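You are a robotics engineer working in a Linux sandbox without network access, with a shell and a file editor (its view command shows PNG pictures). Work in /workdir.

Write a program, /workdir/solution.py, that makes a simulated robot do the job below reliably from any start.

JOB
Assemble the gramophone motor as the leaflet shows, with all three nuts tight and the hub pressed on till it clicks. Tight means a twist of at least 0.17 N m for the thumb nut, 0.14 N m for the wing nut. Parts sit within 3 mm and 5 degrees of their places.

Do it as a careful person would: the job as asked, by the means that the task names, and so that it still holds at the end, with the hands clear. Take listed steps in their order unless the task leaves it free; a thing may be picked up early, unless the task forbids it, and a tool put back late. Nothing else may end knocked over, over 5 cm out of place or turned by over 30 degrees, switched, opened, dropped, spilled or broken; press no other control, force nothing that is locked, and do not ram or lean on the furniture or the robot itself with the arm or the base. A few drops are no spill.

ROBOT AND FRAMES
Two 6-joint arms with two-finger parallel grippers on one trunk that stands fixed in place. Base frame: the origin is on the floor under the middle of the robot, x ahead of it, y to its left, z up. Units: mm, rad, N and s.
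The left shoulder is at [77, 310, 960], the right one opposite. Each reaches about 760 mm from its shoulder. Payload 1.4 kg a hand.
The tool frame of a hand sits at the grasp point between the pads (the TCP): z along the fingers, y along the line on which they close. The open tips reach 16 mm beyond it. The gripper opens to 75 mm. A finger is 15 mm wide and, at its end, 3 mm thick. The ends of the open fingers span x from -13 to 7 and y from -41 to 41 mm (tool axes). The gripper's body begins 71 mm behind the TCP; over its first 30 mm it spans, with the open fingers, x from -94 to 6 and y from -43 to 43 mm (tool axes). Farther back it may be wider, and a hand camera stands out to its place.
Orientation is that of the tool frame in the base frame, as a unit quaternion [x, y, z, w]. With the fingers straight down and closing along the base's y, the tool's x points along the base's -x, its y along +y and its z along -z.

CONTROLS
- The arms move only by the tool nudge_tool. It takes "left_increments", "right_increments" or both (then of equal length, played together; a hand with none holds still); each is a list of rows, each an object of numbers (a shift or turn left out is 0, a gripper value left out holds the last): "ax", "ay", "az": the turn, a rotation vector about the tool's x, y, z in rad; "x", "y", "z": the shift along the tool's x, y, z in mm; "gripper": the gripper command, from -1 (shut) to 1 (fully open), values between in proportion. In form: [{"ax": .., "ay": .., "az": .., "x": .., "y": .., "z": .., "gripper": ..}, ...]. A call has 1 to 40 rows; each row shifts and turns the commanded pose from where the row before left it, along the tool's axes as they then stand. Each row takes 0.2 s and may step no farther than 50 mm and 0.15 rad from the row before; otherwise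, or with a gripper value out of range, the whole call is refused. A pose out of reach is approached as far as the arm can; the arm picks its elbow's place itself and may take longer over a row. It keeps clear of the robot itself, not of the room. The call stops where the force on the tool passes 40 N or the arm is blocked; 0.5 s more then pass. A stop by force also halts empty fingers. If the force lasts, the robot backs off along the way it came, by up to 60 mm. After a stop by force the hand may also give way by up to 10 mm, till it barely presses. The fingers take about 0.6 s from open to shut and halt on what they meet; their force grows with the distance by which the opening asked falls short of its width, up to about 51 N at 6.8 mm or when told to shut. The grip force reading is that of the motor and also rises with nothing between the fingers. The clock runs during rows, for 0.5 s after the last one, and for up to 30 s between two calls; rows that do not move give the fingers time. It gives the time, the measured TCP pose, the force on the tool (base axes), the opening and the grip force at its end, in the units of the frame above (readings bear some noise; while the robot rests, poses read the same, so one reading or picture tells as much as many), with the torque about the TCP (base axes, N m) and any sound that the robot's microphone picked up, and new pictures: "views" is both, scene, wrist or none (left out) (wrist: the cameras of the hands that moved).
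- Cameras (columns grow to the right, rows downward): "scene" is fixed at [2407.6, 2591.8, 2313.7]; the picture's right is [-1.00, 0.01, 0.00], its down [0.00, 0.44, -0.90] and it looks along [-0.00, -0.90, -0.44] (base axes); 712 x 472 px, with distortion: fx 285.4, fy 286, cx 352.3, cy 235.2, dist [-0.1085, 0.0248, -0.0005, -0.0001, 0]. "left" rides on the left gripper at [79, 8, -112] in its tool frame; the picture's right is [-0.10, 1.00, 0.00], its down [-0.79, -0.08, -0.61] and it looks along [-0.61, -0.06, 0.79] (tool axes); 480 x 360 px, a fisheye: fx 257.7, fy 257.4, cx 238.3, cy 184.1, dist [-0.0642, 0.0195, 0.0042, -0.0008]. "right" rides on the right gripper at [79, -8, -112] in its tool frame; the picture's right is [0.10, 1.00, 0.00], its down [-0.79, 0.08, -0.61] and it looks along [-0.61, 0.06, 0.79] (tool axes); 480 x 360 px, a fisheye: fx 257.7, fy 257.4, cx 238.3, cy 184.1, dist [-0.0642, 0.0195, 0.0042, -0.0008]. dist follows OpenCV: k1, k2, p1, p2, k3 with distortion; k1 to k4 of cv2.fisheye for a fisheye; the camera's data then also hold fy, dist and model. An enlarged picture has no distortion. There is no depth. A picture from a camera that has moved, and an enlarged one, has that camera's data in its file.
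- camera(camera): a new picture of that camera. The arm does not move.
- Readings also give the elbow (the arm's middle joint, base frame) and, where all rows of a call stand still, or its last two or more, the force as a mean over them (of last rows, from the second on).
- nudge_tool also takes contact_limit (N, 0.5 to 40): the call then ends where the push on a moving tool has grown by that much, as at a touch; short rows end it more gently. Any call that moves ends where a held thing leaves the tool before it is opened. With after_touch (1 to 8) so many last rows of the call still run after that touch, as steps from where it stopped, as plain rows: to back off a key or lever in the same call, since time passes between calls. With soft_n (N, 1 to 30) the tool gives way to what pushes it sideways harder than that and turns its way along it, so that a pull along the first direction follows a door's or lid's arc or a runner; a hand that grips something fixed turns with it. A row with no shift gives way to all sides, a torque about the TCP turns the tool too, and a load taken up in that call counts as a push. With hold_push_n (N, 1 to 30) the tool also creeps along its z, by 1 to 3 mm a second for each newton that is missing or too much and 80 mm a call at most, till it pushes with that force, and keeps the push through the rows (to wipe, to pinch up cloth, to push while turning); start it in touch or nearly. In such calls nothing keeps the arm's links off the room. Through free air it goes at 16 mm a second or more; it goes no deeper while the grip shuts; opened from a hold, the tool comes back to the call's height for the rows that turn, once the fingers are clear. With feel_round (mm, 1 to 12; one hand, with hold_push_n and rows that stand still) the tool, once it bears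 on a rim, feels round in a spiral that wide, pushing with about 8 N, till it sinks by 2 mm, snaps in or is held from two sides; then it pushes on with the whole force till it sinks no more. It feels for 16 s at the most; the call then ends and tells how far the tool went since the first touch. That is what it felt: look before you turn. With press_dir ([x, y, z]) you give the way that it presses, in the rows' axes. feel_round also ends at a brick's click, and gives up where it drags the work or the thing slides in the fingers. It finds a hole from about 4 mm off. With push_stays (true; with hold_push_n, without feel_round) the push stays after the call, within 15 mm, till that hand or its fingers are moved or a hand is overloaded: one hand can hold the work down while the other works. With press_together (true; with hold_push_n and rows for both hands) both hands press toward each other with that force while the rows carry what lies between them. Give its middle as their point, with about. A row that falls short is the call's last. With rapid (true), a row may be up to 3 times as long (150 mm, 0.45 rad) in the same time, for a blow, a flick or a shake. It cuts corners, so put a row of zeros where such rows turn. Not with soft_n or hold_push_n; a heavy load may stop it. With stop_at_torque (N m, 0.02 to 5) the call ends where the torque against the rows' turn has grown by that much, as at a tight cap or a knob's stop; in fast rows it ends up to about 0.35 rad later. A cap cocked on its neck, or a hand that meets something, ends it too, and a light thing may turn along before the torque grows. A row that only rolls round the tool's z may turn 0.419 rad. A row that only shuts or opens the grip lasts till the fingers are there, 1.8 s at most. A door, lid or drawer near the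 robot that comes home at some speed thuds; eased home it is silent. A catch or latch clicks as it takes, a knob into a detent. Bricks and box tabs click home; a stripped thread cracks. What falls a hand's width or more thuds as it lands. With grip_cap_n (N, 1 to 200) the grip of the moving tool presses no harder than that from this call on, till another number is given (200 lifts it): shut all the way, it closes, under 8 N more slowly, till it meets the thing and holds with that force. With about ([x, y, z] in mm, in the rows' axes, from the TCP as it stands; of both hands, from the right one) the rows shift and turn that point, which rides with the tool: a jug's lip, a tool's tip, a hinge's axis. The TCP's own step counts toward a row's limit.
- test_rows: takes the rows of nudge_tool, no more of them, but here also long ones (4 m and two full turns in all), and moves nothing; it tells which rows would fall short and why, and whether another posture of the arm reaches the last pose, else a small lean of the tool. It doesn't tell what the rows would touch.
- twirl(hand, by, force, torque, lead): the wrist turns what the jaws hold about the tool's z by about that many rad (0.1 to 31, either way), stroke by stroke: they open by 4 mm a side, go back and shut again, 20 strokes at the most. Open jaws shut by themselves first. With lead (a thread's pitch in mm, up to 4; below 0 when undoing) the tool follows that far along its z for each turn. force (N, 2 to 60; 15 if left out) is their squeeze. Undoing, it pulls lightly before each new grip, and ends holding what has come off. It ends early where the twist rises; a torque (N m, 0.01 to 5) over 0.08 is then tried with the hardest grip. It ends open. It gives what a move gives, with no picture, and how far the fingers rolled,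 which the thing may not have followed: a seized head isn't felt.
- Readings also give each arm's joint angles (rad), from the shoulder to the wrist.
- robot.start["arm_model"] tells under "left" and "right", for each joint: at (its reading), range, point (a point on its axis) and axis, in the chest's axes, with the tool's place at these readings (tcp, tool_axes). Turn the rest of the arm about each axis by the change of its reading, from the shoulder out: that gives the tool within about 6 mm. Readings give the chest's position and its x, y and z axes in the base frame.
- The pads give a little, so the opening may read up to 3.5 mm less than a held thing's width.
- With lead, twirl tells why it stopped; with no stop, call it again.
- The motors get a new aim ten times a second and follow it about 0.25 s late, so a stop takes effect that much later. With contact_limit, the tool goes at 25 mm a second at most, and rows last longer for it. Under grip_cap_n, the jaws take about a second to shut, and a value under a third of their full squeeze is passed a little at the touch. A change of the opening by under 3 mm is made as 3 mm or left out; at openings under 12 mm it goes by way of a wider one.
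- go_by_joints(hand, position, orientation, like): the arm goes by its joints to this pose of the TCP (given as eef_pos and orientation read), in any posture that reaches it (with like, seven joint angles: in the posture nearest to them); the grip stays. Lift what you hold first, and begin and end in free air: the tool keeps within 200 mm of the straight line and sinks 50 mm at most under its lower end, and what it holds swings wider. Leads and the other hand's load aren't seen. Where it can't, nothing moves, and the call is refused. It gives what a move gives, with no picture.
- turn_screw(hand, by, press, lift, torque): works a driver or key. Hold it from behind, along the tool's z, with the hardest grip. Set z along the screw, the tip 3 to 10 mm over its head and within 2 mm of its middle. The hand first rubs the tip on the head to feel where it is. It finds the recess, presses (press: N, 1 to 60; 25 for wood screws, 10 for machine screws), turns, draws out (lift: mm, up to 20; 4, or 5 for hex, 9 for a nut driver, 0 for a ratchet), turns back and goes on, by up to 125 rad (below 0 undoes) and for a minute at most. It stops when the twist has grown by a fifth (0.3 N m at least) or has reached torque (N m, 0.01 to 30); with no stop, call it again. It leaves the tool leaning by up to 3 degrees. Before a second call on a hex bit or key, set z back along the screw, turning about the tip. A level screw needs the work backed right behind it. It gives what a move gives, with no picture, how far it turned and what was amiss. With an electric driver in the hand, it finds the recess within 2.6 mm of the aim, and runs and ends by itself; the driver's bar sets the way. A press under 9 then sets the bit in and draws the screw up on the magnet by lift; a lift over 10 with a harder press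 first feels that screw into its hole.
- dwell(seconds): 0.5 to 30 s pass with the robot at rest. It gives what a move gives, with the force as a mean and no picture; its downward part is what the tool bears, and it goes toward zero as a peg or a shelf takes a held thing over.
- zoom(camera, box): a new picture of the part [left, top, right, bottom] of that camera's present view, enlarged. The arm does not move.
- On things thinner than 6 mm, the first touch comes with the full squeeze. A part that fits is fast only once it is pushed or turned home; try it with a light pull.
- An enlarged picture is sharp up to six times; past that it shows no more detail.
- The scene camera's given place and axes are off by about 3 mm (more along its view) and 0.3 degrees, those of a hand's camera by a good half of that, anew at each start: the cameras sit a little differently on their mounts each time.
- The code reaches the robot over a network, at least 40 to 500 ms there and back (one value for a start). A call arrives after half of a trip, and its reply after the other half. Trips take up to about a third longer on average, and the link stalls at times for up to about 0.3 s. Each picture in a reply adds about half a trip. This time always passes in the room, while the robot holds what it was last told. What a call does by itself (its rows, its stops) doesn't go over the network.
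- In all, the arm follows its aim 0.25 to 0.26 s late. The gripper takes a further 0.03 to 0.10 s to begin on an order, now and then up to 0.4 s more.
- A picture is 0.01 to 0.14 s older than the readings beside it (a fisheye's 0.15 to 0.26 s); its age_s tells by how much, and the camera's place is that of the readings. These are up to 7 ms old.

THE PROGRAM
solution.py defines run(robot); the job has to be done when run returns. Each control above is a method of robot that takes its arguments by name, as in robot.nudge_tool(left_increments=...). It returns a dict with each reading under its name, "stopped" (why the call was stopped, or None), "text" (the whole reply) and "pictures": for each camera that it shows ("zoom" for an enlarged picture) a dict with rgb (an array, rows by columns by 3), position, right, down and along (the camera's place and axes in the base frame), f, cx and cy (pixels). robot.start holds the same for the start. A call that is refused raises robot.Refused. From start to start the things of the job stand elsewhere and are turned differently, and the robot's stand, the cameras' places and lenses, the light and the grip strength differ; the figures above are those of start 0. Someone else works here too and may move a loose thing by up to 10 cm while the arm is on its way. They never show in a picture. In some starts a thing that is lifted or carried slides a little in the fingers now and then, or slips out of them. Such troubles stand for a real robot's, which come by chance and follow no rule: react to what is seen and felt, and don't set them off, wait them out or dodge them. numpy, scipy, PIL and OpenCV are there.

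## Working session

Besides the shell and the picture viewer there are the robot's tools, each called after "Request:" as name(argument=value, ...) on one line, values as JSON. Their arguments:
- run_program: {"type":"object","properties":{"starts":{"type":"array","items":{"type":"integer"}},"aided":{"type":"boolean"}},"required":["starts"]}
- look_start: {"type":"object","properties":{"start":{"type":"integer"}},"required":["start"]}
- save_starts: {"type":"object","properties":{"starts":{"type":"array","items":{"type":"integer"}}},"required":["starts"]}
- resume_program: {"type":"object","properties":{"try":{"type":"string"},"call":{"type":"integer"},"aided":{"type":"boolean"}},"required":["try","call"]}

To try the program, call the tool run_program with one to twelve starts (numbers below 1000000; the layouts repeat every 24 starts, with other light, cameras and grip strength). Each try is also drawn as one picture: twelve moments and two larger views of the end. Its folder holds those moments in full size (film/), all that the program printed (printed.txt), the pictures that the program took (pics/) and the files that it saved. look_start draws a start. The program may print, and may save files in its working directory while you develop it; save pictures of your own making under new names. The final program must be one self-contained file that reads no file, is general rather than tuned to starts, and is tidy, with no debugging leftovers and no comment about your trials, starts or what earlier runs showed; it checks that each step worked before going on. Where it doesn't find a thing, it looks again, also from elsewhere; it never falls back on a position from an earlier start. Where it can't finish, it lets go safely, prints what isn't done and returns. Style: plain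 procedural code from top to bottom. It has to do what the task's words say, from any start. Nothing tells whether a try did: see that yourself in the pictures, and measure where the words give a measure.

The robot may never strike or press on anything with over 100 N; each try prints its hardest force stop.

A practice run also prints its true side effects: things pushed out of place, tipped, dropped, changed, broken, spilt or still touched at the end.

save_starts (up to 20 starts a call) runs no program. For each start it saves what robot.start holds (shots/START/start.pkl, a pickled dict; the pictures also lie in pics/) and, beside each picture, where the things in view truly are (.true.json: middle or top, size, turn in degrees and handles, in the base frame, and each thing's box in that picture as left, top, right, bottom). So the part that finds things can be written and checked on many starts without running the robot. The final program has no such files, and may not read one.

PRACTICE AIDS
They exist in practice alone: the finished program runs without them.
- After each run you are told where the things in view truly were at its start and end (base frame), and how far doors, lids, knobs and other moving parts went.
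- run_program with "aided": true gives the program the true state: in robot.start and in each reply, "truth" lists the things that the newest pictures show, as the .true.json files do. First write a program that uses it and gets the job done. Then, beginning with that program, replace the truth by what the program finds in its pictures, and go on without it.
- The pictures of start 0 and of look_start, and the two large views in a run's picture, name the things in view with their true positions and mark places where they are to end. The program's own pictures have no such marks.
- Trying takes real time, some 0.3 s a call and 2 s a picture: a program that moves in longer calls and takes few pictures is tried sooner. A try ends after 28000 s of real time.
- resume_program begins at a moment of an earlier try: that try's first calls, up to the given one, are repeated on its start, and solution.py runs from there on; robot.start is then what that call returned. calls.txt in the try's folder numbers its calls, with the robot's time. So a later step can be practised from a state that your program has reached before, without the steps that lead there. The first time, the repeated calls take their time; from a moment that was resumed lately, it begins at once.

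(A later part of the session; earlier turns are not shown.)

```bash
cd /workdir; cat src/70_handling.py src/80_job.py
```

```text
# ---------------------------------------------------------------- looking at parts

PLAIN, DIM = 0.33, 0.12     # scores of a part that shows well, and of one in the hand's shadow


def blockers_of(name):
    return standing_things([name])


def refit(hand, name, reach, turn=0.0):
    """Looks at a part that lies within reach mm, and so many rad about its axis, of where it was seen.
    Gives how well it shows there."""
    thing, blockers = job.things[name], blockers_of(name)
    view = look(hand, middle_of(thing.solid, thing.pose), size_of(thing.solid) + 2 * reach + 15)
    guesses = [thing.pose @ spin(angle) for angle in np.linspace(-turn, turn, 2 * int(turn / 0.06) + 1)]
    guess = sweep(view, thing.solid, guesses, reach, 0.5, blockers)[0]
    spread = (2 + reach / 2, 2 + reach / 2, 1.5, 0.01, 0.01, 0.05 + turn)
    result = fit([view], thing.solid, guess, spread, blockers=blockers, prior=thing.pose)
    if result.score > PLAIN:
        thing.pose = nearest_like(thing, result.pose, thing.pose)
    return result.score


def refit_held():
    """Measures how the part sits in the fingers. Tells whether it was seen there. A picture tells
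    little about its distance, so it is taken to have stayed in place unless it plainly has not."""
    held, pads = job.held, np.array([0, 0, 10.0])
    thing = job.things[held.name]
    axes = rot([0, np.arctan2(held.pose[0, 2], held.pose[2, 2]), 0])
    m, options = thing.solid, dict(pivot=pads, prior=held.pose, axes=axes)
    view = in_tool_frame(look(held.hand, middle_of(m, tool_pose(held.hand) @ held.pose), size_of(m) + 25))
    free = fit([view], m, held.pose, (3, 0.7, 3, 0.01, 0.1, 0.1), search=2.5, **options)
    if free.score < 0.35 or not alike(thing, free.pose, held.pose, 2, 0.05):
        down = -tool_pose(held.hand)[2, :3]
        guesses = [turned(held.pose, rot([0, angle, 0]), pads) for angle in np.arange(-0.6, 0.61, 0.06)]
        guesses += [pose(p=drop * down) @ held.pose for drop in np.arange(5, min(size_of(m) / 2, 36), 5)]
        other = best_fit([view], m, sweep(view, m, guesses, 10, 0.6)[:3], (6, 1, 6, 0.02, 0.3, 0.2), **options)
        free = other if other.score > free.score + 0.08 else free
    firm = fit([view], m, free.pose, (0.2, 0.2, 0.2, 0.002, 0.003, 0.1), search=1, **options)
    result = firm if firm.score > free.score - 0.06 else free
    if result.score > 0.25:
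        moved = middle_of(m, result.pose) - middle_of(m, held.pose)
        ray = unit(middle_of(m, result.pose) - view.camera[:3, 3])
        too_far = max(0, moved @ ray - 1 - 2 * np.linalg.norm(np.cross(moved, ray)))
        held.pose = nearest_like(thing, pose(p=-too_far * ray) @ result.pose, held.pose)
    return result.score > 0.25


def bed_offset(hand, point, before=None, doubt=1.0):
    """Where the bed truly lies in the frame that the readings give, as seen around a point.
    before is what a picture from nearly the same place has shown, doubt how many mm that may be off."""
    view, bed = look(hand, point * [0.8, 0.7, 0.6], 220), assembly()
    hiding = standing_things([name for name, thing in job.things.items() if thing.fixed] + ['board'])
    if job.held is not None:
        hiding.append((swollen(job.things[job.held.name].solid, 1.5), view.tool @ job.held.pose))
    if before is not None:
        spread = doubt * np.array([1, 1, 0.7, 0.003, 0.003, 0.006])
        result = fit([view], bed, before, spread, pivot=point, blockers=hiding)
        return result.pose if result.score > 0.3 else before
    options = dict(pivot=point, blockers=hiding, search=2.5, prior=np.eye(4))
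    guesses = [twist(np.r_[0, 0, 0, 0, 0, yaw], point) for yaw in (-0.015, 0, 0.015)]
    spread = (4, 4, 3, 0.01, 0.01, 0.012)
    result = best_fit([view], bed, [np.eye(4), sweep(view, bed, guesses, 14, 0.8, hiding)[0]], spread, **options)
    result = thorough_fit([view], bed, result.pose, spread, [(0, 4, 0), (4, 0, 0)], **options)
    return result.pose if result.score > 0.3 else np.eye(4)


def over_post(thing, T):
    return np.linalg.norm((T - thing.seat)[:2, 3]) < 8 and T[2, 2] > 0.95


def is_raised(name):
    """Tells whether the part is on its stand or on its post."""
    return stand_of(name) is not None or over_post(job.things[name], job.things[name].pose)


def upright_on_seat(thing):
    """The part's seat, turned as the part is if that may be any way."""
    return thing.seat if len(thing.likes) == 1 else pose(p=thing.seat[:3, 3]) @ spin(heading(thing.pose))


def still_there(hand, name, turn):
    """Looks at a part from above. Tells whether it lies as was thought, within so many rad;
    if not, finds how it lies."""
    thing, before = job.things[name], job.things[name].pose
    middle = middle_of(thing.solid, before)
    if is_raised(name) or name == 'bridge':
        seen = refit(hand, name, 16) > PLAIN
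    else:
        result = identify(hand, [name], middle)
        seen = result is not None and (result.merit > LIKELY or alike(thing, result.pose, before, 10, 10 * DEG))
        thing.pose = nearest_like(thing, result.pose, before) if seen else before
    if not seen:
        find_again(name, middle)
    return seen and alike(thing, thing.pose, before, 18, turn)


def height_on_post(hand, name):
    """Measures how a part sits on its post. Gives how far it is over its seat, or None if it is not there."""
    thing = job.things[name]
    seat = thing.pose = upright_on_seat(thing)
    place, blockers = bed_offset(hand, seat[:3, 3] + thing.rise * UP) @ seat, blockers_of(name)
    view = look(hand, middle_of(thing.solid, place), size_of(thing.solid) + 30)
    spread = (0.5, 0.5, 1, 0.005, 0.005, 0.003 + 0.1 * (size_of(thing.solid) < 60))
    results = [fit([view], thing.solid, shift(0, 0, lift) @ place, spread, blockers=blockers, search=1.2)
               for lift in np.arange(0, min(thing.rise, 24), 2.0)]
    best = max(results, key=lambda result: result.score - 0.03 * (result is not results[0]))
    thing.pose = seat @ inv(place) @ best.pose
    return thing.pose[2, 3] - seat[2, 3] if best.score > 0.25 else None


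def checked_height(hand, name, limit):
    """The part's height on its post; if it seems to be over the limit or missing, as seen from other sides too."""
    thing, sights = job.things[name], []
    middle = middle_of(thing.solid, thing.seat)
    for turn in (None, 0.4, -0.4):
        if turn is not None:
            look_from(hand, viewpoint(hand, middle, bearing(hand, middle) + turn, 15 * DEG, 200))
        height = height_on_post(hand, name)
        if height is not None:
            sights.append((height, thing.pose))
            if height < limit:
                break
    height, thing.pose = min(sights, key=lambda sight: sight[0], default=(None, thing.pose))
    return height


# ---------------------------------------------------------------- taking and putting

FEELING_STEPS = [(0, 0), (0, 0), (1.3, 0), (-1.3, 0), (0, 0), (0, 1.3), (0, -1.3), (2.6, 0), (-2.6, 0)]


def close_on(name, move):
    """Brings the open fingers round the part and shuts them. Tells whether they hold it.
    Tips that are to end on the floor are steered into place a little above it."""
    thing, hand, heights = job.things[name], move.hand, relief(standing_things([name]), 0)
    points = hand_points(gap_of(hand))
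    planned, seen = (clearance(heights, apply(T @ move.grip, points)) for T in (move.start, thing.pose))
    hover = np.clip(3 - min(planned, seen), 2, 4.5) if planned < 2.5 or seen < 1.5 else 0
    goal = shift(0, 0, hover) @ thing.pose @ move.grip
    for _ in range(4):
        steer(hand, goal, gain=0.8)
        miss = abs(miss_of(hand, goal)[:3])
        if miss.max() > 9 or (miss.max() > 3 and np.linalg.norm(job.reading[hand + '_ft_force']) > 15):
            return False
        if (miss < (1.5, 1.5, max(1, move.bite / 5))).all():
            break
    if hover:
        steer(hand, goal, drop=hover + np.clip(max(planned, seen), 0, 4), push=1.5, stride=3)
    set_gap(hand, 0, grip_cap_n=move.squeeze)
    if not -min(5, move.width / 2) < gap_of(hand) - move.width < 3:
        return False
    within = inv(tool_pose(hand)) @ thing.pose
    closing = (thing.pose[:3, :3].T @ (thing.pose @ move.grip)[:3, 1])
    within = turned(within, turn_onto(within[:3, :3] @ closing, (0, 1, 0)), apply(within, move.centre))
    job.held = SimpleNamespace(hand=hand, name=name, width=move.width, gap=gap_of(hand),
                               pose=shift(0, -apply(within, move.centre)[1], 0) @ within)
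    thing.pose = None
    return True


def reach_for(name, move):
    """Takes the open hand over a part and looks at it. Tells whether the planned grip still suits it."""
    thing, hand, heights = job.things[name], move.hand, relief(standing_things([name]), 0)
    thing.pose, points = move.start, hand_points(min(move.width + 12, FULL_GAP))
    travel(hand, thing.pose @ move.grip @ shift(0, 0, -48), gap=min(move.width + 20, FULL_GAP))
    if not still_there(hand, name, 9 * DEG):
        return False
    tool = shift(0, 0, (move.start - thing.pose)[2, 3]) @ thing.pose @ move.grip
    return headroom(tool, points, heights) > -4 and not near_trunk(hand, tool, points, 0)


def take(name, move):
    """Grips the part where it lies. Tells whether that worked."""
    thing, hand, gap = job.things[name], move.hand, move.width + 14
    if not reach_for(name, move):
        return False
    approach = (30, 5 if gap < FULL_GAP else move.bite + 6)
    glide(hand, [thing.pose @ move.grip @ shift(0, 0, -back) for back in approach], stride=14, gap=gap)
    if not (refit(hand, name, 4) > DIM and close_on(name, move)):
        open_and_leave(hand, gap)
        return False
    if stand_of(name):
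        del job.things[stand_of(name)].load[name]
    return True


def height_over(hand, goal):
    return -miss_of(hand, goal)[2]


def slack_of(hand):
    """How far the command lies under the one that would just hold the tool where it is."""
    return (aim_for(hand, tool_pose(hand)) - job.aims[hand])[2, 3]


def ease(hand):
    """Takes the push off the tool. Gives how far it moves sideways with that."""
    before = tool_pose(hand)
    glide(hand, [before], stride=15)
    return np.linalg.norm(miss_of(hand, before)[:2])


def touch_down(goal, rise, depth):
    """Lowers the held part squarely till it is depth mm on its post or bears on something. Tells if it went on."""
    hand = job.held.hand
    for _ in range(6):
        steer(hand, level_with(hand, goal), drop=np.clip(height_over(hand, goal) - rise - 2.5, 0.3, 6))
        if slack_of(hand) > 14:
            return False
        if np.linalg.norm(miss_of(hand, goal)[:2]) < 0.7 and height_over(hand, goal) < rise + 5:
            break
    steer(hand, level_with(hand, goal), drop=np.clip(height_over(hand, goal) - rise + depth, 3, 12), push=1.5, stride=3)
    if rise - depth < height_over(hand, goal) < rise - 1.2:
        steer(hand, tool_pose(hand), push=1.5, stride=3)
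    return height_over(hand, goal) < rise - depth


def miss_on_tip(seat, bed, doubt):
    """Looks at the held part and at its post. Gives the height of the part's foot, and the shift
    and the turn that would take it onto the post's tip."""
    held, rise = job.held, job.things[job.held.name].rise
    refit_held()
    T = tool_pose(held.hand) @ held.pose
    tip = shift(0, 0, rise) @ bed_offset(held.hand, seat[:3, 3] + rise * UP, bed, doubt) @ seat
    return T[2, 3], untwist(tip @ inv(T), T[:3, 3])


def thread_on(seat, bed):
    """Brings the held part onto its post and lowers it. Tells whether it went on far enough to be let go.
    Where a small part bears on the tip, both are equally far from the camera, so a picture shows the miss.
    A nut that can sink only a little is first set on the tip, to feel how high that is."""
    held, hand, thing = job.held, job.held.hand, job.things[job.held.name]
    tip, small, play = seat[:3, 3] + thing.rise * UP, size_of(thing.solid) < 150, thing.rise - thing.thread
    doubt, shallow = 1.0 if small else 0.3, play < 8
    above = shift(0, 0, thing.rise + 9) @ bed @ seat @ inv(held.pose)
    if np.linalg.norm(miss_of(hand, above)[:2]) > 3 and height_over(hand, above) > 7:
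        steer(hand, level_with(hand, above), gain=0.8)
    steer(hand, above, gain=0.8)
    bed = bed_offset(hand, tip, bed, doubt)
    place, touched = bed @ seat, False
    ray = unit(tip - apply(tool_pose(hand), mount_of(hand)[:3, 3]))
    ahead = unit(ray * [1, 1, 0])
    for attempt, (along, across) in enumerate([(0, 3.8)] * shallow + FEELING_STEPS):
        offset = along * ahead + across * np.cross(UP, ahead)
        goal = pose(p=offset) @ place @ inv(held.pose)
        sunk = touch_down(goal, thing.rise, np.clip(play / 3, 3, 7)) and (touched or not shallow)
        if sunk and not shallow and lower(shift(0, 0, thing.thread) @ goal) < max(3, play - 15):
            return True
        level, miss = miss_on_tip(seat, bed, doubt)
        if sunk and shallow and np.linalg.norm(np.cross(miss[:3] - play * UP, ray)) < 1.2 + 0.15 * attempt:
            return ease(hand) < 3.5
        if miss[2] > 9:
            return False
        if miss[2] > -9:
            miss[:3] += offset - small * np.clip(miss[2] * ray[2] / (ray[2] ** 2 + 0.04), -5, 5) * ray
            higher = small * np.clip(level - place[2, 3] - thing.rise + 0.5, -4 if shallow and not touched else 0, 4)
            step = np.r_[np.clip(miss[:2], -4, 4), higher, 0, 0, miss[5]]
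            place, touched = twist((0.6 if touched else 1) * step, place[:3, 3]) @ place, True
        low = tool_pose(hand)
        glide(hand, [low, shift(0, 0, 12 + 5 * (not small) + 4 * sunk) @ low], stride=5)
        if sunk and shallow and height_over(hand, low) < 3:
            return True
    return False


def wiggle(hand, point, turn):
    """Rocks the hand a little about a point, and turns it to and fro about the upright there."""
    A, pivot = job.aims[hand], apply(job.read_poses[hand] @ inv(tool_pose(hand)), point)
    phases = np.arange(1, 9) * np.pi / 4
    send(hand, [twist(np.r_[0, 0, 0, 0.012 * out[:2], turn * out[1]], pivot) @ A for out in spokes(phases)] + [A])


def lower(goal):
    """Lowers the held part along its post till it bears; where it sticks, it is pushed and rocked. The stages
    are short, so that it cannot shoot down when it comes free. Tells how far it is then above the goal."""
    held, hand, pushes = job.held, job.held.hand, [3, 5, 7]
    for level in np.arange(0, height_over(hand, goal) - 1.5, 28)[::-1]:
        stage, lag = shift(0, 0, level) @ goal, 10 if level else 2
        glide(hand, [level_with(hand, goal), stage], stride=6, push=1.5)
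        while pushes and height_over(hand, stage) > lag:
            send(hand, steps_between(job.aims[hand], aim_for(hand, stage, pushes.pop(0)), 4))
            if height_over(hand, stage) > lag:
                wiggle(hand, apply(tool_pose(hand), held.pose[:3, 3]), 0.1 if is_round(job.things[held.name]) else 0.01)
        if height_over(hand, stage) > lag:
            break
    if slack_of(hand) > 14:
        ease(hand)
    return height_over(hand, goal)


def put_on_post(name, seat):
    """Threads the held part onto its post and lowers it till it bears. Tells whether it may be let go."""
    thing, held, hand = job.things[name], job.held, job.held.hand
    aside = -55 if name == 'bridge' else 0
    hand_there = apply(seat @ inv(held.pose), hand_points(gap_of(hand)))
    over = max(thing.rise + 14, 6 - clearance(relief(standing_things(), 8), hand_there))
    travel(hand, shift(aside, 0, over) @ seat @ inv(held.pose))
    refit_held()
    bed = bed_offset(hand, seat[:3, 3] + thing.rise * UP)
    if aside:
        glide(hand, [shift(0, 0, over) @ bed @ seat @ inv(held.pose)], stride=12)
    if thread_on(seat, bed):
        return True
    glide(hand, [tool_pose(hand), shift(0, 0, over) @ bed @ seat @ inv(held.pose)], stride=6)
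    return False


def set_down(T):
    """Lowers the held part to the board, about as the pose T says."""
    held, hand = job.held, job.held.hand
    travel(hand, shift(0, 0, 35) @ T @ inv(held.pose))
    refit_held()
    goal = T @ inv(held.pose)
    goal = shift(0, 0, BOARD_TOP - apply(goal, carried_points(hand))[:, 2].min()) @ goal
    steer(hand, shift(0, 0, 5) @ goal, gain=1, stride=8)
    steer(hand, level_with(hand, goal), drop=4 + height_over(hand, goal), stride=3)


def open_and_leave(hand, gap):
    """Eases the hand, sets the fingers and draws them back along their length."""
    ease(hand)
    set_gap(hand, gap, grip_cap_n=FIRM)
    glide(hand, [tool_pose(hand) @ shift(0, 0, -48)], stride=10)


def let_go(T):
    """Opens the fingers just enough, and lifts the hand off the part, which is left at T."""
    held, job.held = job.held, None
    job.things[held.name].pose = T
    open_and_leave(held.hand, held.width + 9)


def draw_along(hand, way):
    """Shifts the hand along the floor, as far as it goes easily."""
    end = pose(p=way) @ tool_pose(hand)
    for _ in range(8):
        way_left = np.linalg.norm(miss_of(hand, end)[:2])
        if way_left < 3 or np.linalg.norm((job.aims[hand] - job.read_poses[hand])[:2, 3]) > 35:
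            break
        steer(hand, level_with(hand, end), gain=min(1, 15 / way_left))


def drag(name):
    """Draws a part that no grip reaches to a better place, under the shut fingertips."""
    thing = job.things[name]
    planned = thing.pose = on_floor(name, thing.pose)
    plan = plan_drag(name)
    if plan is None:
        raise Stuck(f'the {name} lies where no grip reaches it')
    hand = plan.hand
    travel(hand, plan.tool @ shift(0, 0, -45), gap=0)
    if not still_there(hand, name, 25 * DEG):
        return
    start = pose(p=middle_of(thing.solid, thing.pose) - middle_of(thing.solid, planned)) @ plan.tool
    glide(hand, [shift(0, 0, 15) @ start], stride=10)
    for height in (9, 5):
        steer(hand, shift(0, 0, height) @ start, gain=0.9)
    steer(hand, level_with(hand, start), drop=height_over(hand, start), push=2.5)
    draw_along(hand, plan.way)
    thing.pose = pose(p=(tool_pose(hand) - start)[:3, 3] * [1, 1, 0]) @ thing.pose
    glide(hand, [tool_pose(hand), shift(0, 0, 40) @ tool_pose(hand)], stride=10)


def lay_aside():
    """Sets the held part down as it is, on a free spot of the board."""
    held, thing = job.held, job.things[job.held.name]
    spot = np.r_[free_spots(size_of(thing.solid) / 2, reliefs(held.name)[0])[1 if held.hand == 'left' else 2], 0]
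    T = tool_pose(held.hand) @ held.pose
    T = pose(rot((bearing(held.hand, spot) - bearing(held.hand, T[:3, 3])) * UP) @ T[:3, :3], spot)
    T = lowered(thing.solid, T, BOARD_TOP)
    set_down(T)
    let_go(T)


# ---------------------------------------------------------------- the job

def begin(robot):
    job.robot, job.held, job.clicked = robot, None, False
    note_reading(robot.start)
    job.aims = dict(job.read_poses)
    job.mounts = {hand: inv(job.aims[hand]) @ camera_pose(robot.start['pictures'][hand]) for hand in HANDS}
    job.lenses = {hand: dict(robot.start['pictures'][hand], rgb=None, mount=job.mounts[hand]) for hand in HANDS}
    job.parked = {hand: False for hand in HANDS}
    job.first_guess, job.errors, job.sights = shift(-450, 0, -750), np.zeros(54), []
    update_estimate(0)
    parts, stands = make_parts(), make_stands()
    job.parts, job.stands, job.things = list(parts), list(stands), {**parts, **stands}
    for name, m in (('bed', make_bed()), ('board', make_board()), ('unexplored', make_unexplored())):
        job.things[name] = SimpleNamespace(solid=m, pose=np.eye(4), fixed=name == 'bed')


def make_move(name, move):
    """Takes a part to a stop on the way, or onto its post. Tells whether it was left on the post."""
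    hand, failures, was_raised = move.hand, job.things[name].failures, is_raised(name)
    failures.append(move.start @ move.grip)         # a grip counts as failed till it has moved the part
    if not take(name, move):
        return False
    if move.squeeze == LIGHT:
        draw_along(hand, (move.goal - move.start)[:3, 3])
        failures.clear()
        let_go(tool_pose(hand) @ job.held.pose)
        return False
    glide(hand, [tool_pose(hand), shift(0, 0, 45) @ tool_pose(hand)], stride=9)
    failures.clear()
    if was_raised:
        refit_held()                                # if it has slid, it may not be clear of its peg yet
    if move.rest is not None:
        set_down(move.goal)
        let_go(move.rest)
        return False
    job.clicked = False
    if not (put_on_post(name, move.goal) or put_on_post(name, move.goal)):
        lay_aside()
        return False
    if name == 'hub':
        press_home()
    let_go(move.goal)
    return True


def after_slip(name, move):
    """Frees the hand that has lost a part. Tells whether that was over its post; if not, finds it."""
    thing, held, job.held = job.things[name], job.held, None
    T = tool_pose(held.hand) @ held.pose
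    open_and_leave(held.hand, held.width + 9)
    if over_post(thing, T):
        thing.pose = move.goal
    else:
        find_again(name, middle_of(thing.solid, T))
    return over_post(thing, T)


def is_seated(hand, name):
    """Looks at a part that was left on its post, and screws it down if it is a nut."""
    thing = job.things[name]
    height = checked_height(hand, name, thing.thread + 2.5)
    if thing.thread and height is not None and height < thing.thread + 2.5:
        height = checked_height(screw_down(name), name, 3)
        if height is None or height > 4.5:
            raise Stuck(f'the {name} is tight, but not seen on its seat')
        return True
    if height is None:
        find_again(name, thing.seat[:3, 3])
        return False
    if name == 'hub' and not job.clicked:
        return False
    return height < 2.5 and (len(thing.likes) > 1 or abs(wrap(heading(thing.pose) - heading(thing.seat))) < 3.5 * DEG)


def fit_part(name):
    """Brings a part to its seat, move by move."""
    thing = job.things[name]
    for attempt in range(30):
        move = plan_move(name)
        if move is None:
            look_again(name, 0.5 * (-1) ** attempt)
            move = plan_move(name)
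        if move is None:
            drag(name)
            continue
        try:
            on_post = make_move(name, move)
        except Slipped as trouble:
            print('Mishap:', trouble)
            on_post = after_slip(name, move)
        if on_post and is_seated(move.hand, name):
            thing.pose, thing.fixed = upright_on_seat(thing), True
            return
    raise Stuck(f'the {name} could not be brought to its place')


def run(robot):
    begin(robot)
    try:
        survey()
        for name in job.parts:
            fit_part(name)
            print('Done:', name)
        print('The motor is assembled.')
    except Exception as trouble:        # whatever it is, the hands have to be cleared
        print('Stopped:', repr(trouble))
        print('Not done:', ', '.join(name for name in job.parts if not job.things[name].fixed))
    for last_step in [lay_aside] * (job.held is not None) + [lambda: park('left'), lambda: park('right')]:
        try:
            last_step()
        except (Stuck, Slipped, robot.Refused) as trouble:
            job.held = None
            print('While clearing the hands:', trouble)
```

```bash
cd /workdir; ls runs/051_start181/pics/*.png | sed 's/.*\///' | sort -n | awk '{printf "%s ", $1}' | sed 's/.png//g' | cut -c1-200; echo; awk '$2>700 && $2<1000' runs/051_start181/calls.txt | awk '{printf "%s:%s ", $1, substr($4,1,4)}' | cut -c1-3000
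```

```text
000_left 000_right 000_scene 003_left 005_zoom 006_zoom 009_zoom 011_zoom 014_zoom 016_zoom 019_zoom 021_zoom 024_zoom 027_left 029_left 032_left 036_right 037_zoom 039_zoom 041_zoom 044_zoom 046_zoom

359:nudg 360:nudg 361:nudg 362:nudg 363:nudg 364:zoom 365:zoom 366:nudg 367:nudg 368:zoom 369:nudg 370:zoom 371:nudg 372:nudg 373:nudg 374:nudg 375:nudg 376:nudg 377:zoom 378:zoom 379:nudg 380:zoom 381:nudg 382:nudg 383:nudg 384:nudg 385:nudg 386:nudg 387:zoom 388:zoom 389:nudg 390:zoom 391:nudg 392:nudg 393:nudg 394:nudg 395:nudg 396:nudg 397:nudg 398:nudg 399:nudg 400:nudg 401:nudg 402:nudg 403:nudg 404:nudg 405:nudg 406:nudg 407:nudg 408:nudg 409:nudg 410:nudg 411:nudg 412:nudg 413:nudg 414:nudg 415:nudg 416:nudg 417:nudg 418:nudg 419:zoom 420:zoom 421:nudg 422:zoom 423:nudg 424:zoom 425:nudg 426:nudg 427:nudg 428:nudg 429:nudg 430:zoom 431:zoom 432:nudg 433:zoom 434:nudg 435:nudg 436:nudg 437:nudg 438:nudg 439:zoom 440:zoom 441:nudg 442:nudg 443:nudg 444:nudg 445:nudg 446:nudg 447:nudg 448:zoom 449:zoom 450:nudg 451:nudg 452:zoom 453:nudg 454:zoom 455:nudg 456:nudg 457:nudg 458:nudg 459:nudg 460:nudg 461:nudg 462:nudg 463:nudg 464:nudg 465:zoom 466:nudg 467:zoom 468:nudg 469:zoom 470:nudg 471:zoom 472:nudg 473:zoom 474:nudg 475:zoom 476:nudg 477:came 478:zoom 479:zoom 480:zoom 481:zoom 482:zoom 483:nudg 484:zoom 485:nudg 486:came 487:zoom 488:zoom 489:zoom 490:nudg 491:zoom 492:nudg 493:zoom 
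```

```bash
cd /workdir; cat src/40_arm.py
```

```text
# ---------------------------------------------------------------- the hands

FULL_GAP = 75.0
FINGER = [(16, -6.5, 3), (-12, -32, 8), (-40, -67, 20), (-48, -88, 24), (-57, -88, 26)]   # z, back x, thickness
FINGER_FRONT, TIP = 6.0, 16.0
STIFFNESS = np.array([80e3, 80e3, 80e3, 10e3, 10e3, 10e3])     # of the joints, N mm per rad


class Stuck(Exception):
    """The job cannot be carried on."""


class Slipped(Exception):
    """The held part has left the fingers."""


def finger_slice(z, back, thickness, gap, side):
    return oblong(back, FINGER_FRONT, side * gap / 2, side * (gap / 2 + thickness), z)


def make_hand(gap):
    """The hand as its own camera sees it, in the tool's frame; its edges are the fingers' outlines."""
    m = solid()
    for side in (1, -1):
        slices = [finger_slice(z, back - 1, thickness + 1.5, gap - 0.6, side) for z, back, thickness in FINGER]
        add_hull(m, np.vstack(slices[:2]))
        add_hull(m, np.vstack(slices[1:]))
    add_hull(m, np.vstack([oblong(-94, 8, -70, 70, z) for z in (-56, -200)]))
    return m


def make_finger_outlines(gap):
    m = solid()
    inner = [(6, 0.3, 16), (-6.5, 0.3, 16), (-32, 1.5, -12), (-50, 3.4, -28.6)]
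    outer = [(6, 3.0, 15), (6, 8.0, -12), (6, 13.6, -25), (6, 19.75, -40)]
    for side in (1, -1):
        for line, way in ((inner, -side), (outer, side)):
            points = (np.array(line) + [0, gap / 2, 0]) * [1, side, 1]
            m.lumps.append(points)
                add_line(m, a, b, (1, 0, 0), (1, 0, 0), bright=(0, way, 0))
    return m


def box_skin(low, high, spacing):
    axes = [np.linspace(a, b, int(np.ceil((b - a) / spacing)) + 1) for a, b in zip(low, high)]
    points = np.stack(np.meshgrid(*axes), -1).reshape(-1, 3)
    return points[((points == low) | (points == high)).any(1)]


@lru_cache(maxsize=200)
def hand_points(gap):
    """Points all over the hand, in the tool's frame."""
    z, back, thickness = np.array(FINGER)[::-1].T
    points = []
    for level in np.r_[16:-12:-2.0, -12:-58:-4.0]:
        corners = finger_slice(level, np.interp(level, z, back), np.interp(level, z, thickness), gap, 1)
        for a, b in zip(corners, np.roll(corners, -1, 0)):
            points.append(np.linspace(a, b, int(np.linalg.norm(b - a) / 3.5) + 1, endpoint=False))
    half_width = max(48, gap / 2 + 26)
    body = box_skin((-94, -half_width, -102), (8, half_width, -60), 6.5)
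    camera = apply(pose(rot([0, -0.66, 0]), (87, 0, -122)), box_skin((-14, -22, -14), (14, 22, 14), 6.5))
    strut = box_skin((8, -12, -138), (75, 12, -120), 8)
    wrist = box_skin((-80, -36, -230), (-8, 36, -110), 18)
    fingers = np.vstack(points)
    return np.vstack([fingers, fingers * [1, -1, 1], body[body[:, 2] > -102], camera, strut, wrist])


def note_reading(reply):
    job.reading = reply
    job.clicked |= any(sound in str(reply.get('heard')) for sound in ('snap', 'click'))
    job.read_poses = {hand: pose(forward(hand, np.delete(reply[hand + '_joint angles'], 2))[:3, :3],
                                 reply[hand + '_eef_pos']) for hand in HANDS}


def reading_joints(hand):
    return backward(hand, job.read_poses[hand])


def gap_of(hand):
    return job.reading[hand + '_finger_gap']


def camera_pose(picture):
    u, _, vt = np.linalg.svd(np.array([picture['right'], picture['down'], picture['along']], float).T)
    return pose(u @ vt, picture['position'])


# ---------------------------------------------------------------- where the hands truly are
# The motors' readings are off by degrees. Every sight of the bed goes into one estimate of the
# robot's place and, for each arm, of its joints' offsets and sag, its shoulder and its camera.

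OFFSET, SAG, SHOULDER, MOUNT = slice(0, 6), slice(6, 12), slice(12, 18), slice(18, 24)
BASE_SPREAD = np.r_[200, 200, 50, 0.04, 0.04, 0.3]
ARM_SPREAD = np.r_[0.015, 0.02, 0.02, 0.04, 0.04, 0.05, 1e-4, 0.01, 0.01, 0.01, 0.01, 1e-4,
                   1.5, 1.5, 1.5, 0.003, 0.003, 0.003, 0.4, 0.4, 0.4, 0.004, 0.004, 0.004]
ARM_SHARE = {'left': np.r_[0:6, 6:30], 'right': np.r_[0:6, 30:54]}
SIGHT_NOISE = np.diag(np.square([0.6, 0.6, 0.6, 0.002, 0.002, 0.004]))


def joint_errors(q, errors):
    a, b, c = q[1], q[1] + q[2] - ELBOW_BEND, q[1] + q[2] + q[3]
    levers = np.array([0, np.sin(a) + np.sin(b) - 1, np.sin(b) - 1, np.sin(c), np.cos(c) * np.cos(q[4]), 0])
    return errors[OFFSET] + errors[SAG] * levers


def arm_base(hand, x):
    """The frame of an arm's readings in the bed's frame."""
    return twist(x[:6]) @ job.first_guess @ twist(x[6:][SHOULDER], shoulder(hand))


def true_pose(hand, q, x):
    return arm_base(hand, x) @ forward(hand, q + joint_errors(q, x[6:]))


def true_camera(hand, q, x):
    return true_pose(hand, q, x) @ twist(x[6:][MOUNT]) @ job.mounts[hand]


def estimate(hand):
    return job.errors[ARM_SHARE[hand]]


def tool_pose(hand):
    return true_pose(hand, reading_joints(hand), estimate(hand))


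def mount_of(hand):
    return twist(estimate(hand)[6:][MOUNT]) @ job.mounts[hand]


def joints_for(hand, T):
    """The joint readings at which the tool is truly at T."""
    q, errors = backward(hand, inv(job.bases[hand]) @ T), estimate(hand)[6:]
    return q - joint_errors(q - errors[OFFSET], errors)


def room_in_joints(q):
    """How far the joints are from their limits; a nearly straight elbow counts as a limit."""
    return min((q - JOINT_LOW).min(), (JOINT_HIGH - q).min(), (q[2] - ELBOW_BEND - 0.2) / 3)


def update_estimate(rounds):
    belief = 1 / np.r_[BASE_SPREAD, ARM_SPREAD, ARM_SPREAD] ** 2
    for _ in range(rounds):
        info, pull = np.diag(belief), -belief * job.errors
        for hand, q, camera, pivot, weight in job.sights:
            x = estimate(hand)
            miss = untwist(true_camera(hand, q, x) @ inv(camera), pivot)
            J = np.array([untwist(true_camera(hand, q, x + dx) @ inv(camera), pivot) - miss
                          for dx in 1e-5 * np.eye(len(x))]).T / 1e-5
            weight = weight / (1 + (miss @ weight @ miss) / 16) ** min(len(job.sights) / 6, 1)
            info[np.ix_(ARM_SHARE[hand], ARM_SHARE[hand])] += J.T @ weight @ J
            pull[ARM_SHARE[hand]] -= J.T @ weight @ miss
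        job.errors = job.errors + np.linalg.solve(info, pull)
    job.bases = {hand: arm_base(hand, estimate(hand)) for hand in HANDS}


def note_sight(view, bed_fit, rounds=1):
    """Takes in where a picture showed the bed."""
    weight = np.linalg.inv(np.linalg.inv(bed_fit.info / 10 + 1e-6 * np.eye(6)) + SIGHT_NOISE)
    back = inv(bed_fit.pose)
    job.sights.append((view.hand, view.joints, back @ view.camera, apply(back, bed_fit.pivot), weight))
    update_estimate(rounds)


# ---------------------------------------------------------------- pictures

def hand_view(hand, picture, rgb, f, centre):
    job.read_poses[hand] = camera_pose(picture) @ inv(job.lenses[hand]['mount'])
    view = make_view(rgb, f, centre, tool_pose(hand) @ mount_of(hand))
    view.hand, view.joints, view.tool = hand, reading_joints(hand), tool_pose(hand)
    view.blockers = [(make_hand(gap_of(hand)), view.tool)]
    return view


def in_tool_frame(view):
    back = inv(view.tool)
    return SimpleNamespace(**{**vars(view), 'camera': back @ view.camera,
                              'blockers': [(m, back @ T) for m, T in view.blockers]})


def fisheye_pixels(hand, directions):
    lens = job.lenses[hand]
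    off_axis = np.hypot(directions[..., 0], directions[..., 1]) + 1e-9
    angle = np.arctan2(off_axis, directions[..., 2])
    bent = angle * np.polyval([*lens['dist'][3::-1], 1], angle ** 2)
    return (bent / off_axis)[..., None] * directions[..., :2] * lens['f'] + [lens['cx'], lens['cy']]


def wide_look(hand):
    """The whole picture of a hand's camera, straightened."""
    picture = job.robot.camera(camera=hand)['pictures'][hand]
    f, centre = 330.0, (560.0, 300.0)
    u, v = np.meshgrid(np.arange(1120.0), np.arange(520.0))
    source = fisheye_pixels(hand, np.dstack([u - centre[0], v - centre[1], np.full(u.shape, f)]))
    rgb = cv2.remap(picture['rgb'], source.astype(np.float32), None, cv2.INTER_CUBIC, borderMode=cv2.BORDER_REPLICATE)
    view = hand_view(hand, picture, rgb, f, centre)
    from_middle = source - (239.5, 179.5)
    view.keep *= (abs(from_middle) < (238, 178)).all(2) & (np.linalg.norm(from_middle, axis=2) < 262)
    return view


def look(hand, point, width):
    """An enlarged picture, about width mm across, around a point."""
    target = apply(inv(tool_pose(hand) @ mount_of(hand)), point)
    half = np.clip(130 * width / np.linalg.norm(target), 35, 150)
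    u, v = np.clip(fisheye_pixels(hand, target), half, np.array([480, 360]) - half)
    box = [int(round(edge)) for edge in (u - half, v - half, u + half, v + half)]
    picture = job.robot.zoom(camera=hand, box=box)['pictures']['zoom']
    return hand_view(hand, picture, picture['rgb'], picture['f'], (picture['cx'], picture['cy']))


# ---------------------------------------------------------------- keeping clear of things

CELL, CORNER, CELLS = 1.5, np.array([-330.0, -750.0]), (570, 1000)


def cells_of(points):
    return np.clip(np.round((points[..., :2] - CORNER) / CELL).astype(int), 0, np.array(CELLS) - 1)


def standing_things(without=()):
    """All things whose place is known, as (solid, pose)."""
    return [(thing.solid, thing.pose) for name, thing in job.things.items()
            if thing.pose is not None and name not in without]


def relief(things, margin):
    """A map of how high the things rise, widened by the margin or, if that is below zero, narrowed."""
    heights = np.full(CELLS, TABLE_TOP, np.float32)
    lumps = [apply(T, corners) for m, T in things for corners in m.lumps]
    for corners in sorted(lumps, key=lambda corners: corners[:, 2].max()):
        rim = cv2.convexHull(np.round((corners[:, 1::-1] - CORNER[::-1]) / CELL * 8).astype(np.int32))
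        cv2.fillConvexPoly(heights, rim, float(corners[:, 2].max()), cv2.LINE_8, 3)
    size = 2 * int(round(abs(margin) / CELL)) + 1
    disc = cv2.getStructuringElement(cv2.MORPH_ELLIPSE, (size, size))
    return cv2.dilate(heights, disc) if margin > 0 else cv2.erode(heights, disc)


def level_under(heights, points):
    cells = cells_of(points)
    return heights[cells[..., 0], cells[..., 1]]


def clearance(heights, points):
    return (points[..., 2] - level_under(heights, points)).min(-1)


def near_trunk(hand, T, points, margin=9.0):
    """Tells whether the robot would keep its hand from a pose, to spare its own trunk."""
    return apply(forward(hand, joints_for(hand, T)), points)[:, 0].min() < 157 + margin


# ---------------------------------------------------------------- moving

def row_between(A, B):
    step = untwist(inv(A) @ B)
    return dict(zip(('x', 'y', 'z', 'ax', 'ay', 'az'), map(float, step.round(7))))


def blend(A, B, share):
    turn = rotvec(A[:3, :3].T @ B[:3, :3])
    return pose(A[:3, :3] @ rot(share * turn), A[:3, 3] + share * (B[:3, 3] - A[:3, 3]))


def paced(poses, stride):
    """Poses along a path, at most stride mm and a row's turn apart, closer at both ends."""
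    steps = np.array([untwist(inv(A) @ B) for A, B in zip(poses, poses[1:])])
    lengths = np.maximum(np.linalg.norm(steps[:, :3], axis=1) / stride, np.linalg.norm(steps[:, 3:], axis=1) / 0.145)
    marks = np.r_[0, np.cumsum(lengths + 1e-9)]
    count = int(np.ceil(marks[-1] + 1))
    paces = np.ones(count)
    paces[[0, -1]] = 0.5
    places = np.interp(np.cumsum(paces) / paces.sum() * marks[-1], marks, np.arange(len(marks)))
    starts = np.minimum(places.astype(int), len(poses) - 2)
    return [blend(poses[i], poses[i + 1], place - i) for i, place in zip(starts, places)]


def send(hand, aims, gap=None, **options):
    """Leads the commanded pose through the aims, in the robot's frame. Gives why it stopped, or None."""
    aims = [within_limits(hand, A) for A in aims]
    for first in range(0, len(aims), 40):
        batch = [job.aims[hand]] + aims[first:first + 40]
        rows = [row_between(A, B) for A, B in zip(batch, batch[1:])]
        if gap is not None:
            rows[0]['gripper'] = float(np.clip(2 * gap / FULL_GAP - 1, -1, 1))
        note_reading(job.robot.nudge_tool(**{hand + '_increments': rows}, **options))
        stopped = job.reading['stopped']
        job.aims[hand] = job.read_poses[hand] if stopped else batch[-1]
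        if job.held is not None and (gap_of(job.held.hand) < job.held.gap - 3 or 'left the tool' in str(stopped)):
            raise Slipped(f'the {job.held.name} slipped out')
        if stopped:
            return stopped
    return None


def aim_for(hand, T, push=0.0):
    """The command under which the soft arm, with what it holds, rests at T and pushes down so hard."""
    q, point = joints_for(hand, T), np.array([0, 0, TIP])
    if job.held is not None and job.held.hand == hand:
        thing = job.things[job.held.name]
        point, push = middle_of(thing.solid, job.held.pose), push - thing.weight
    heights = np.array([apply(forward(hand, q + dq), point)[2] for dq in np.vstack([np.zeros(6), 1e-5 * np.eye(6)])])
    return forward(hand, q - push * (heights[1:] - heights[0]) / 1e-5 / STIFFNESS)


def glide(hand, poses, stride=45.0, gap=None, push=0.0, **options):
    """Takes the tool along straight lines through poses in the bed's frame; at the last it pushes down."""
    aims = [aim_for(hand, T) for T in poses] + ([aim_for(hand, poses[-1], push)] if push else [])
    return send(hand, paced([job.aims[hand]] + aims, stride), gap, **options)


def miss_of(hand, goal):
    """The shift and the turn that would take the tool to the goal."""
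    T = tool_pose(hand)
    return untwist(goal @ inv(T), T[:3, 3])


def steps_between(A, B, stride):
    step = untwist(inv(A) @ B)
    count = int(np.ceil(np.linalg.norm(step[:3]) / stride + np.linalg.norm(step[3:]) / 0.1))
    return [blend(A, B, (i + 1) / count) for i in range(count)]


def steer(hand, goal, drop=0.0, push=0.0, stride=4.0, gain=0.65, **options):
    """Makes up for most of the way that the tool lies off the goal, and lowers it by drop on top.
    Then it pushes down harder than before by push."""
    R, A = job.bases[hand][:3, :3].T, job.aims[hand]
    step = gain * miss_of(hand, goal) - np.r_[drop * UP, 0, 0, 0]
    B = twist(np.r_[R @ step[:3], R @ step[3:]], A[:3, 3]) @ A
    C = aim_for(hand, goal, push) @ inv(aim_for(hand, goal)) @ B
    return send(hand, steps_between(A, B, stride) + (steps_between(B, C, stride) if push else []), **options)


def level_with(hand, goal):
    """The goal at the tool's present height."""
    return shift(0, 0, -miss_of(hand, goal)[2]) @ goal


def set_gap(hand, gap, **options):
    send(hand, [job.aims[hand]], gap, **options)


def drawn_in(hand, T):
    """The pose, moved toward the shoulder till the arm reaches it, and turned as the wrist allows."""
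    inward = unit((apply(job.bases[hand], shoulder(hand)) - T[:3, 3]) * [1, 1, 0])
    for _ in range(50):
        q = joints_for(hand, T)
        if room_in_joints(q) > 0.01:
            break
        if q[2] < ELBOW_BEND + 0.25:
            T = pose(p=5 * inward) @ T
        else:
            T = pose(true_pose(hand, np.clip(q, JOINT_LOW + 0.04, JOINT_HIGH - 0.04), estimate(hand))[:3, :3], T[:3, 3])
    return T


def route(hand, start, goal, points, heights):
    """Poses from start to goal: even in the joints, and arched over whatever stands between."""
    q0, q1 = joints_for(hand, start), joints_for(hand, drawn_in(hand, goal))
    count = int(max(np.linalg.norm(goal[:3, 3] - start[:3, 3]) / 15, abs(q1 - q0).max() / 0.1)) + 2
    poses = [true_pose(hand, q, estimate(hand)) for q in np.linspace(q0, q1, count)]
    for _ in range(3):
        levels = np.array([T[2, 3] + max(0, 18 - clearance(heights, apply(T, points))) for T in poses])
        arch = np.minimum(np.maximum.accumulate(levels), np.maximum.accumulate(levels[::-1])[::-1])
        arch = np.max([level - 12 * abs(np.arange(count) - i) for i, level in enumerate(arch)], axis=0)
        poses = [drawn_in(hand, shift(0, 0, level - T[2, 3]) @ T) for T, level in zip(poses, arch)]
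    return poses + [drawn_in(hand, goal)]


def carried_points(hand):
    points = hand_points(gap_of(hand))
    if job.held is not None and job.held.hand == hand:
        m = job.things[job.held.name].solid
        points = np.vstack([points, apply(job.held.pose, np.vstack([m.edges[::6, POINT], corners_of(m)]))])
    return points


def go(hand, goal, gap=None):
    """Takes the hand over all things to a pose. Where it meets something, it goes on higher up.
    The reckoned command drifts over many rows, so it is drawn toward where the hand comes to rest."""
    points = np.vstack([carried_points(hand), hand_points(gap_of(hand) if gap is None else gap)])
    heights = np.maximum(relief(standing_things(), 15), BOARD_TOP + 15)
    for extra in (0, 40, 80):
        poses = route(hand, tool_pose(hand), goal, points, heights + extra)
        stopped = glide(hand, poses, 45.0 if job.held is None and not extra else 30.0, gap)
        if not stopped and np.linalg.norm(miss_of(hand, poses[-1])[:3]) < 25:
            job.aims[hand] = blend(job.aims[hand], aim_for(hand, tool_pose(hand)), 0.25)
            return
        job.aims[hand] = aim_for(hand, tool_pose(hand))
    raise Stuck(f'the {hand} arm is held up on its way')


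def travel(hand, goal, gap=None):
    """Takes the hand to a pose, after getting the other hand out of the way."""
    for other in HANDS:
        if other != hand:
            park(other)
    job.parked[hand] = False
    go(hand, goal, gap)


def park(hand):
    if not job.parked[hand]:
        go(hand, job.bases[hand] @ pose(downward(0, 0), (260, 420 * HANDS[hand], 990)))
        job.parked[hand] = True
```

```bash
cd /workdir; python3 - <<'E'
import cv2,numpy as np,glob,os
d='runs/051_start181/pics/'
fs=sorted(glob.glob(d+'*.png'),key=lambda f:int(os.path.basename(f).split('_')[0]))
fs=[f for f in fs if 448<=int(os.path.basename(f).split('_')[0])<=560]
print(len(fs))
ims=[]
for f in fs[:60]:
    im=cv2.imread(f); im=cv2.resize(im,(160,160)); cv2.putText(im,os.path.basename(f)[:-4],(2,12),0,0.45,(0,255,255),1); ims.append(im)
while len(ims)%10: ims.append(np.zeros_like(ims[0]))
cv2.imwrite('tmp/m.jpg',np.vstack([np.hstack(ims[i:i+10]) for i in range(0,len(ims),10)]))
E
```

```text
42
```

View /workdir/tmp/m.jpg

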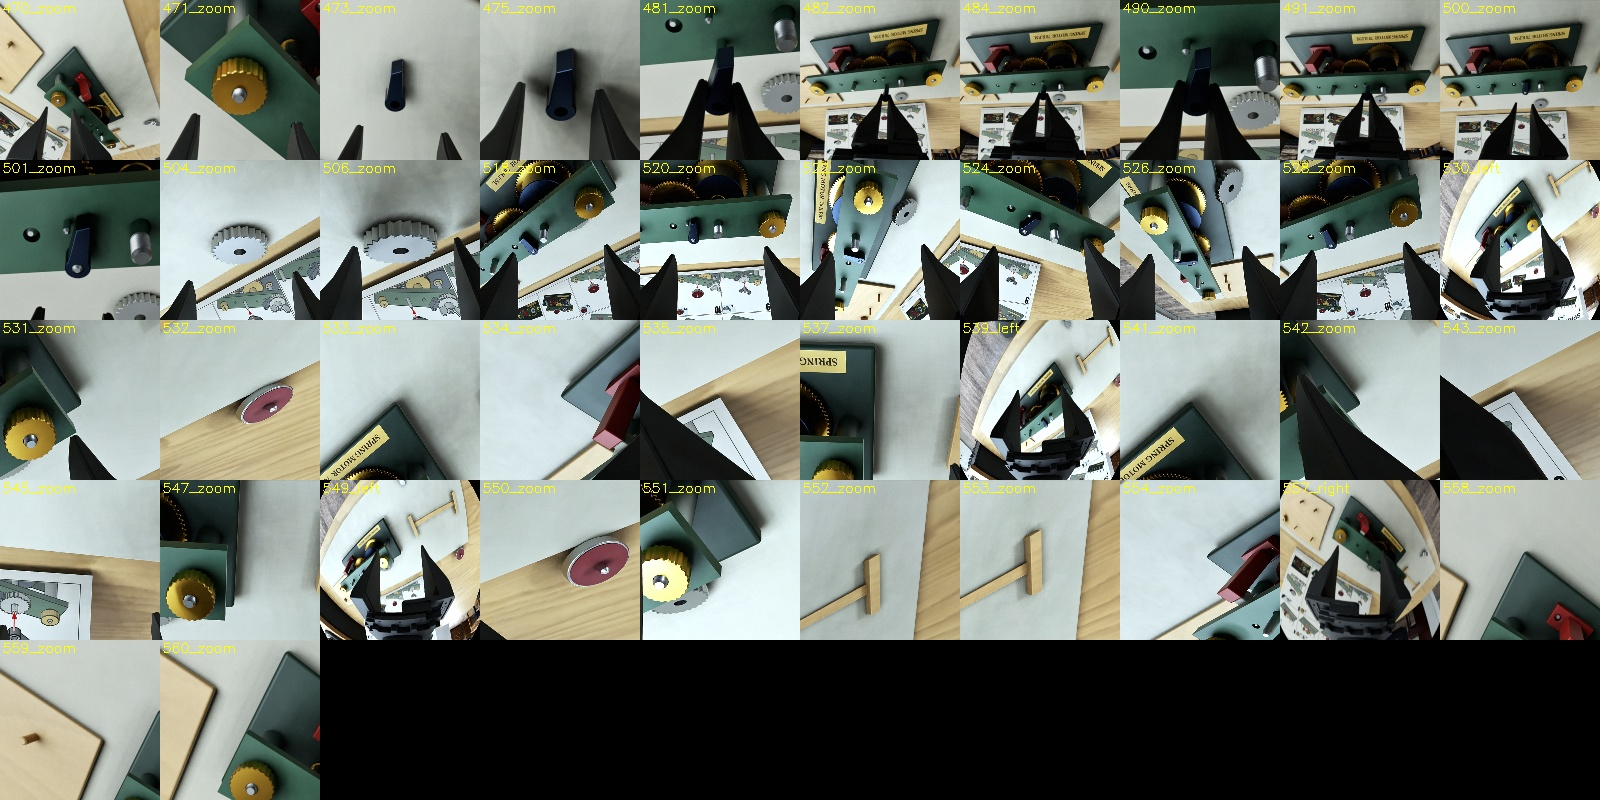

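```bash
cd /workdir; cat > tmp/pm.py <<'E'
import cv2,numpy as np,glob,os,sys
d='/workdir/runs/%s/pics/'%sys.argv[1]; a,b=int(sys.argv[2]),int(sys.argv[3]); cols=int(sys.argv[4]) if len(sys.argv)>4 else 12
fs=sorted(glob.glob(d+'*.png'),key=lambda f:int(os.path.basename(f).split('_')[0]))
fs=[f for f in fs if a<=int(os.path.basename(f).split('_')[0])<=b]
print(len(fs)); w=1600//cols
ims=[]
for f in fs[:cols*8]:
    im=cv2.imread(f); im=cv2.resize(im,(w,w),interpolation=cv2.INTER_AREA); cv2.putText(im,os.path.basename(f).split('_')[0],(2,12),0,0.45,(255,0,255),1); ims.append(im)
while len(ims)%cols: ims.append(np.zeros_like(ims[0]))
cv2.imwrite('/workdir/tmp/m.jpg',np.vstack([np.hstack(ims[i:i+cols]) for i in range(0,len(ims),cols)]))
E
python3 tmp/pm.py 051_start181 1690 1813
```

```text
85
```

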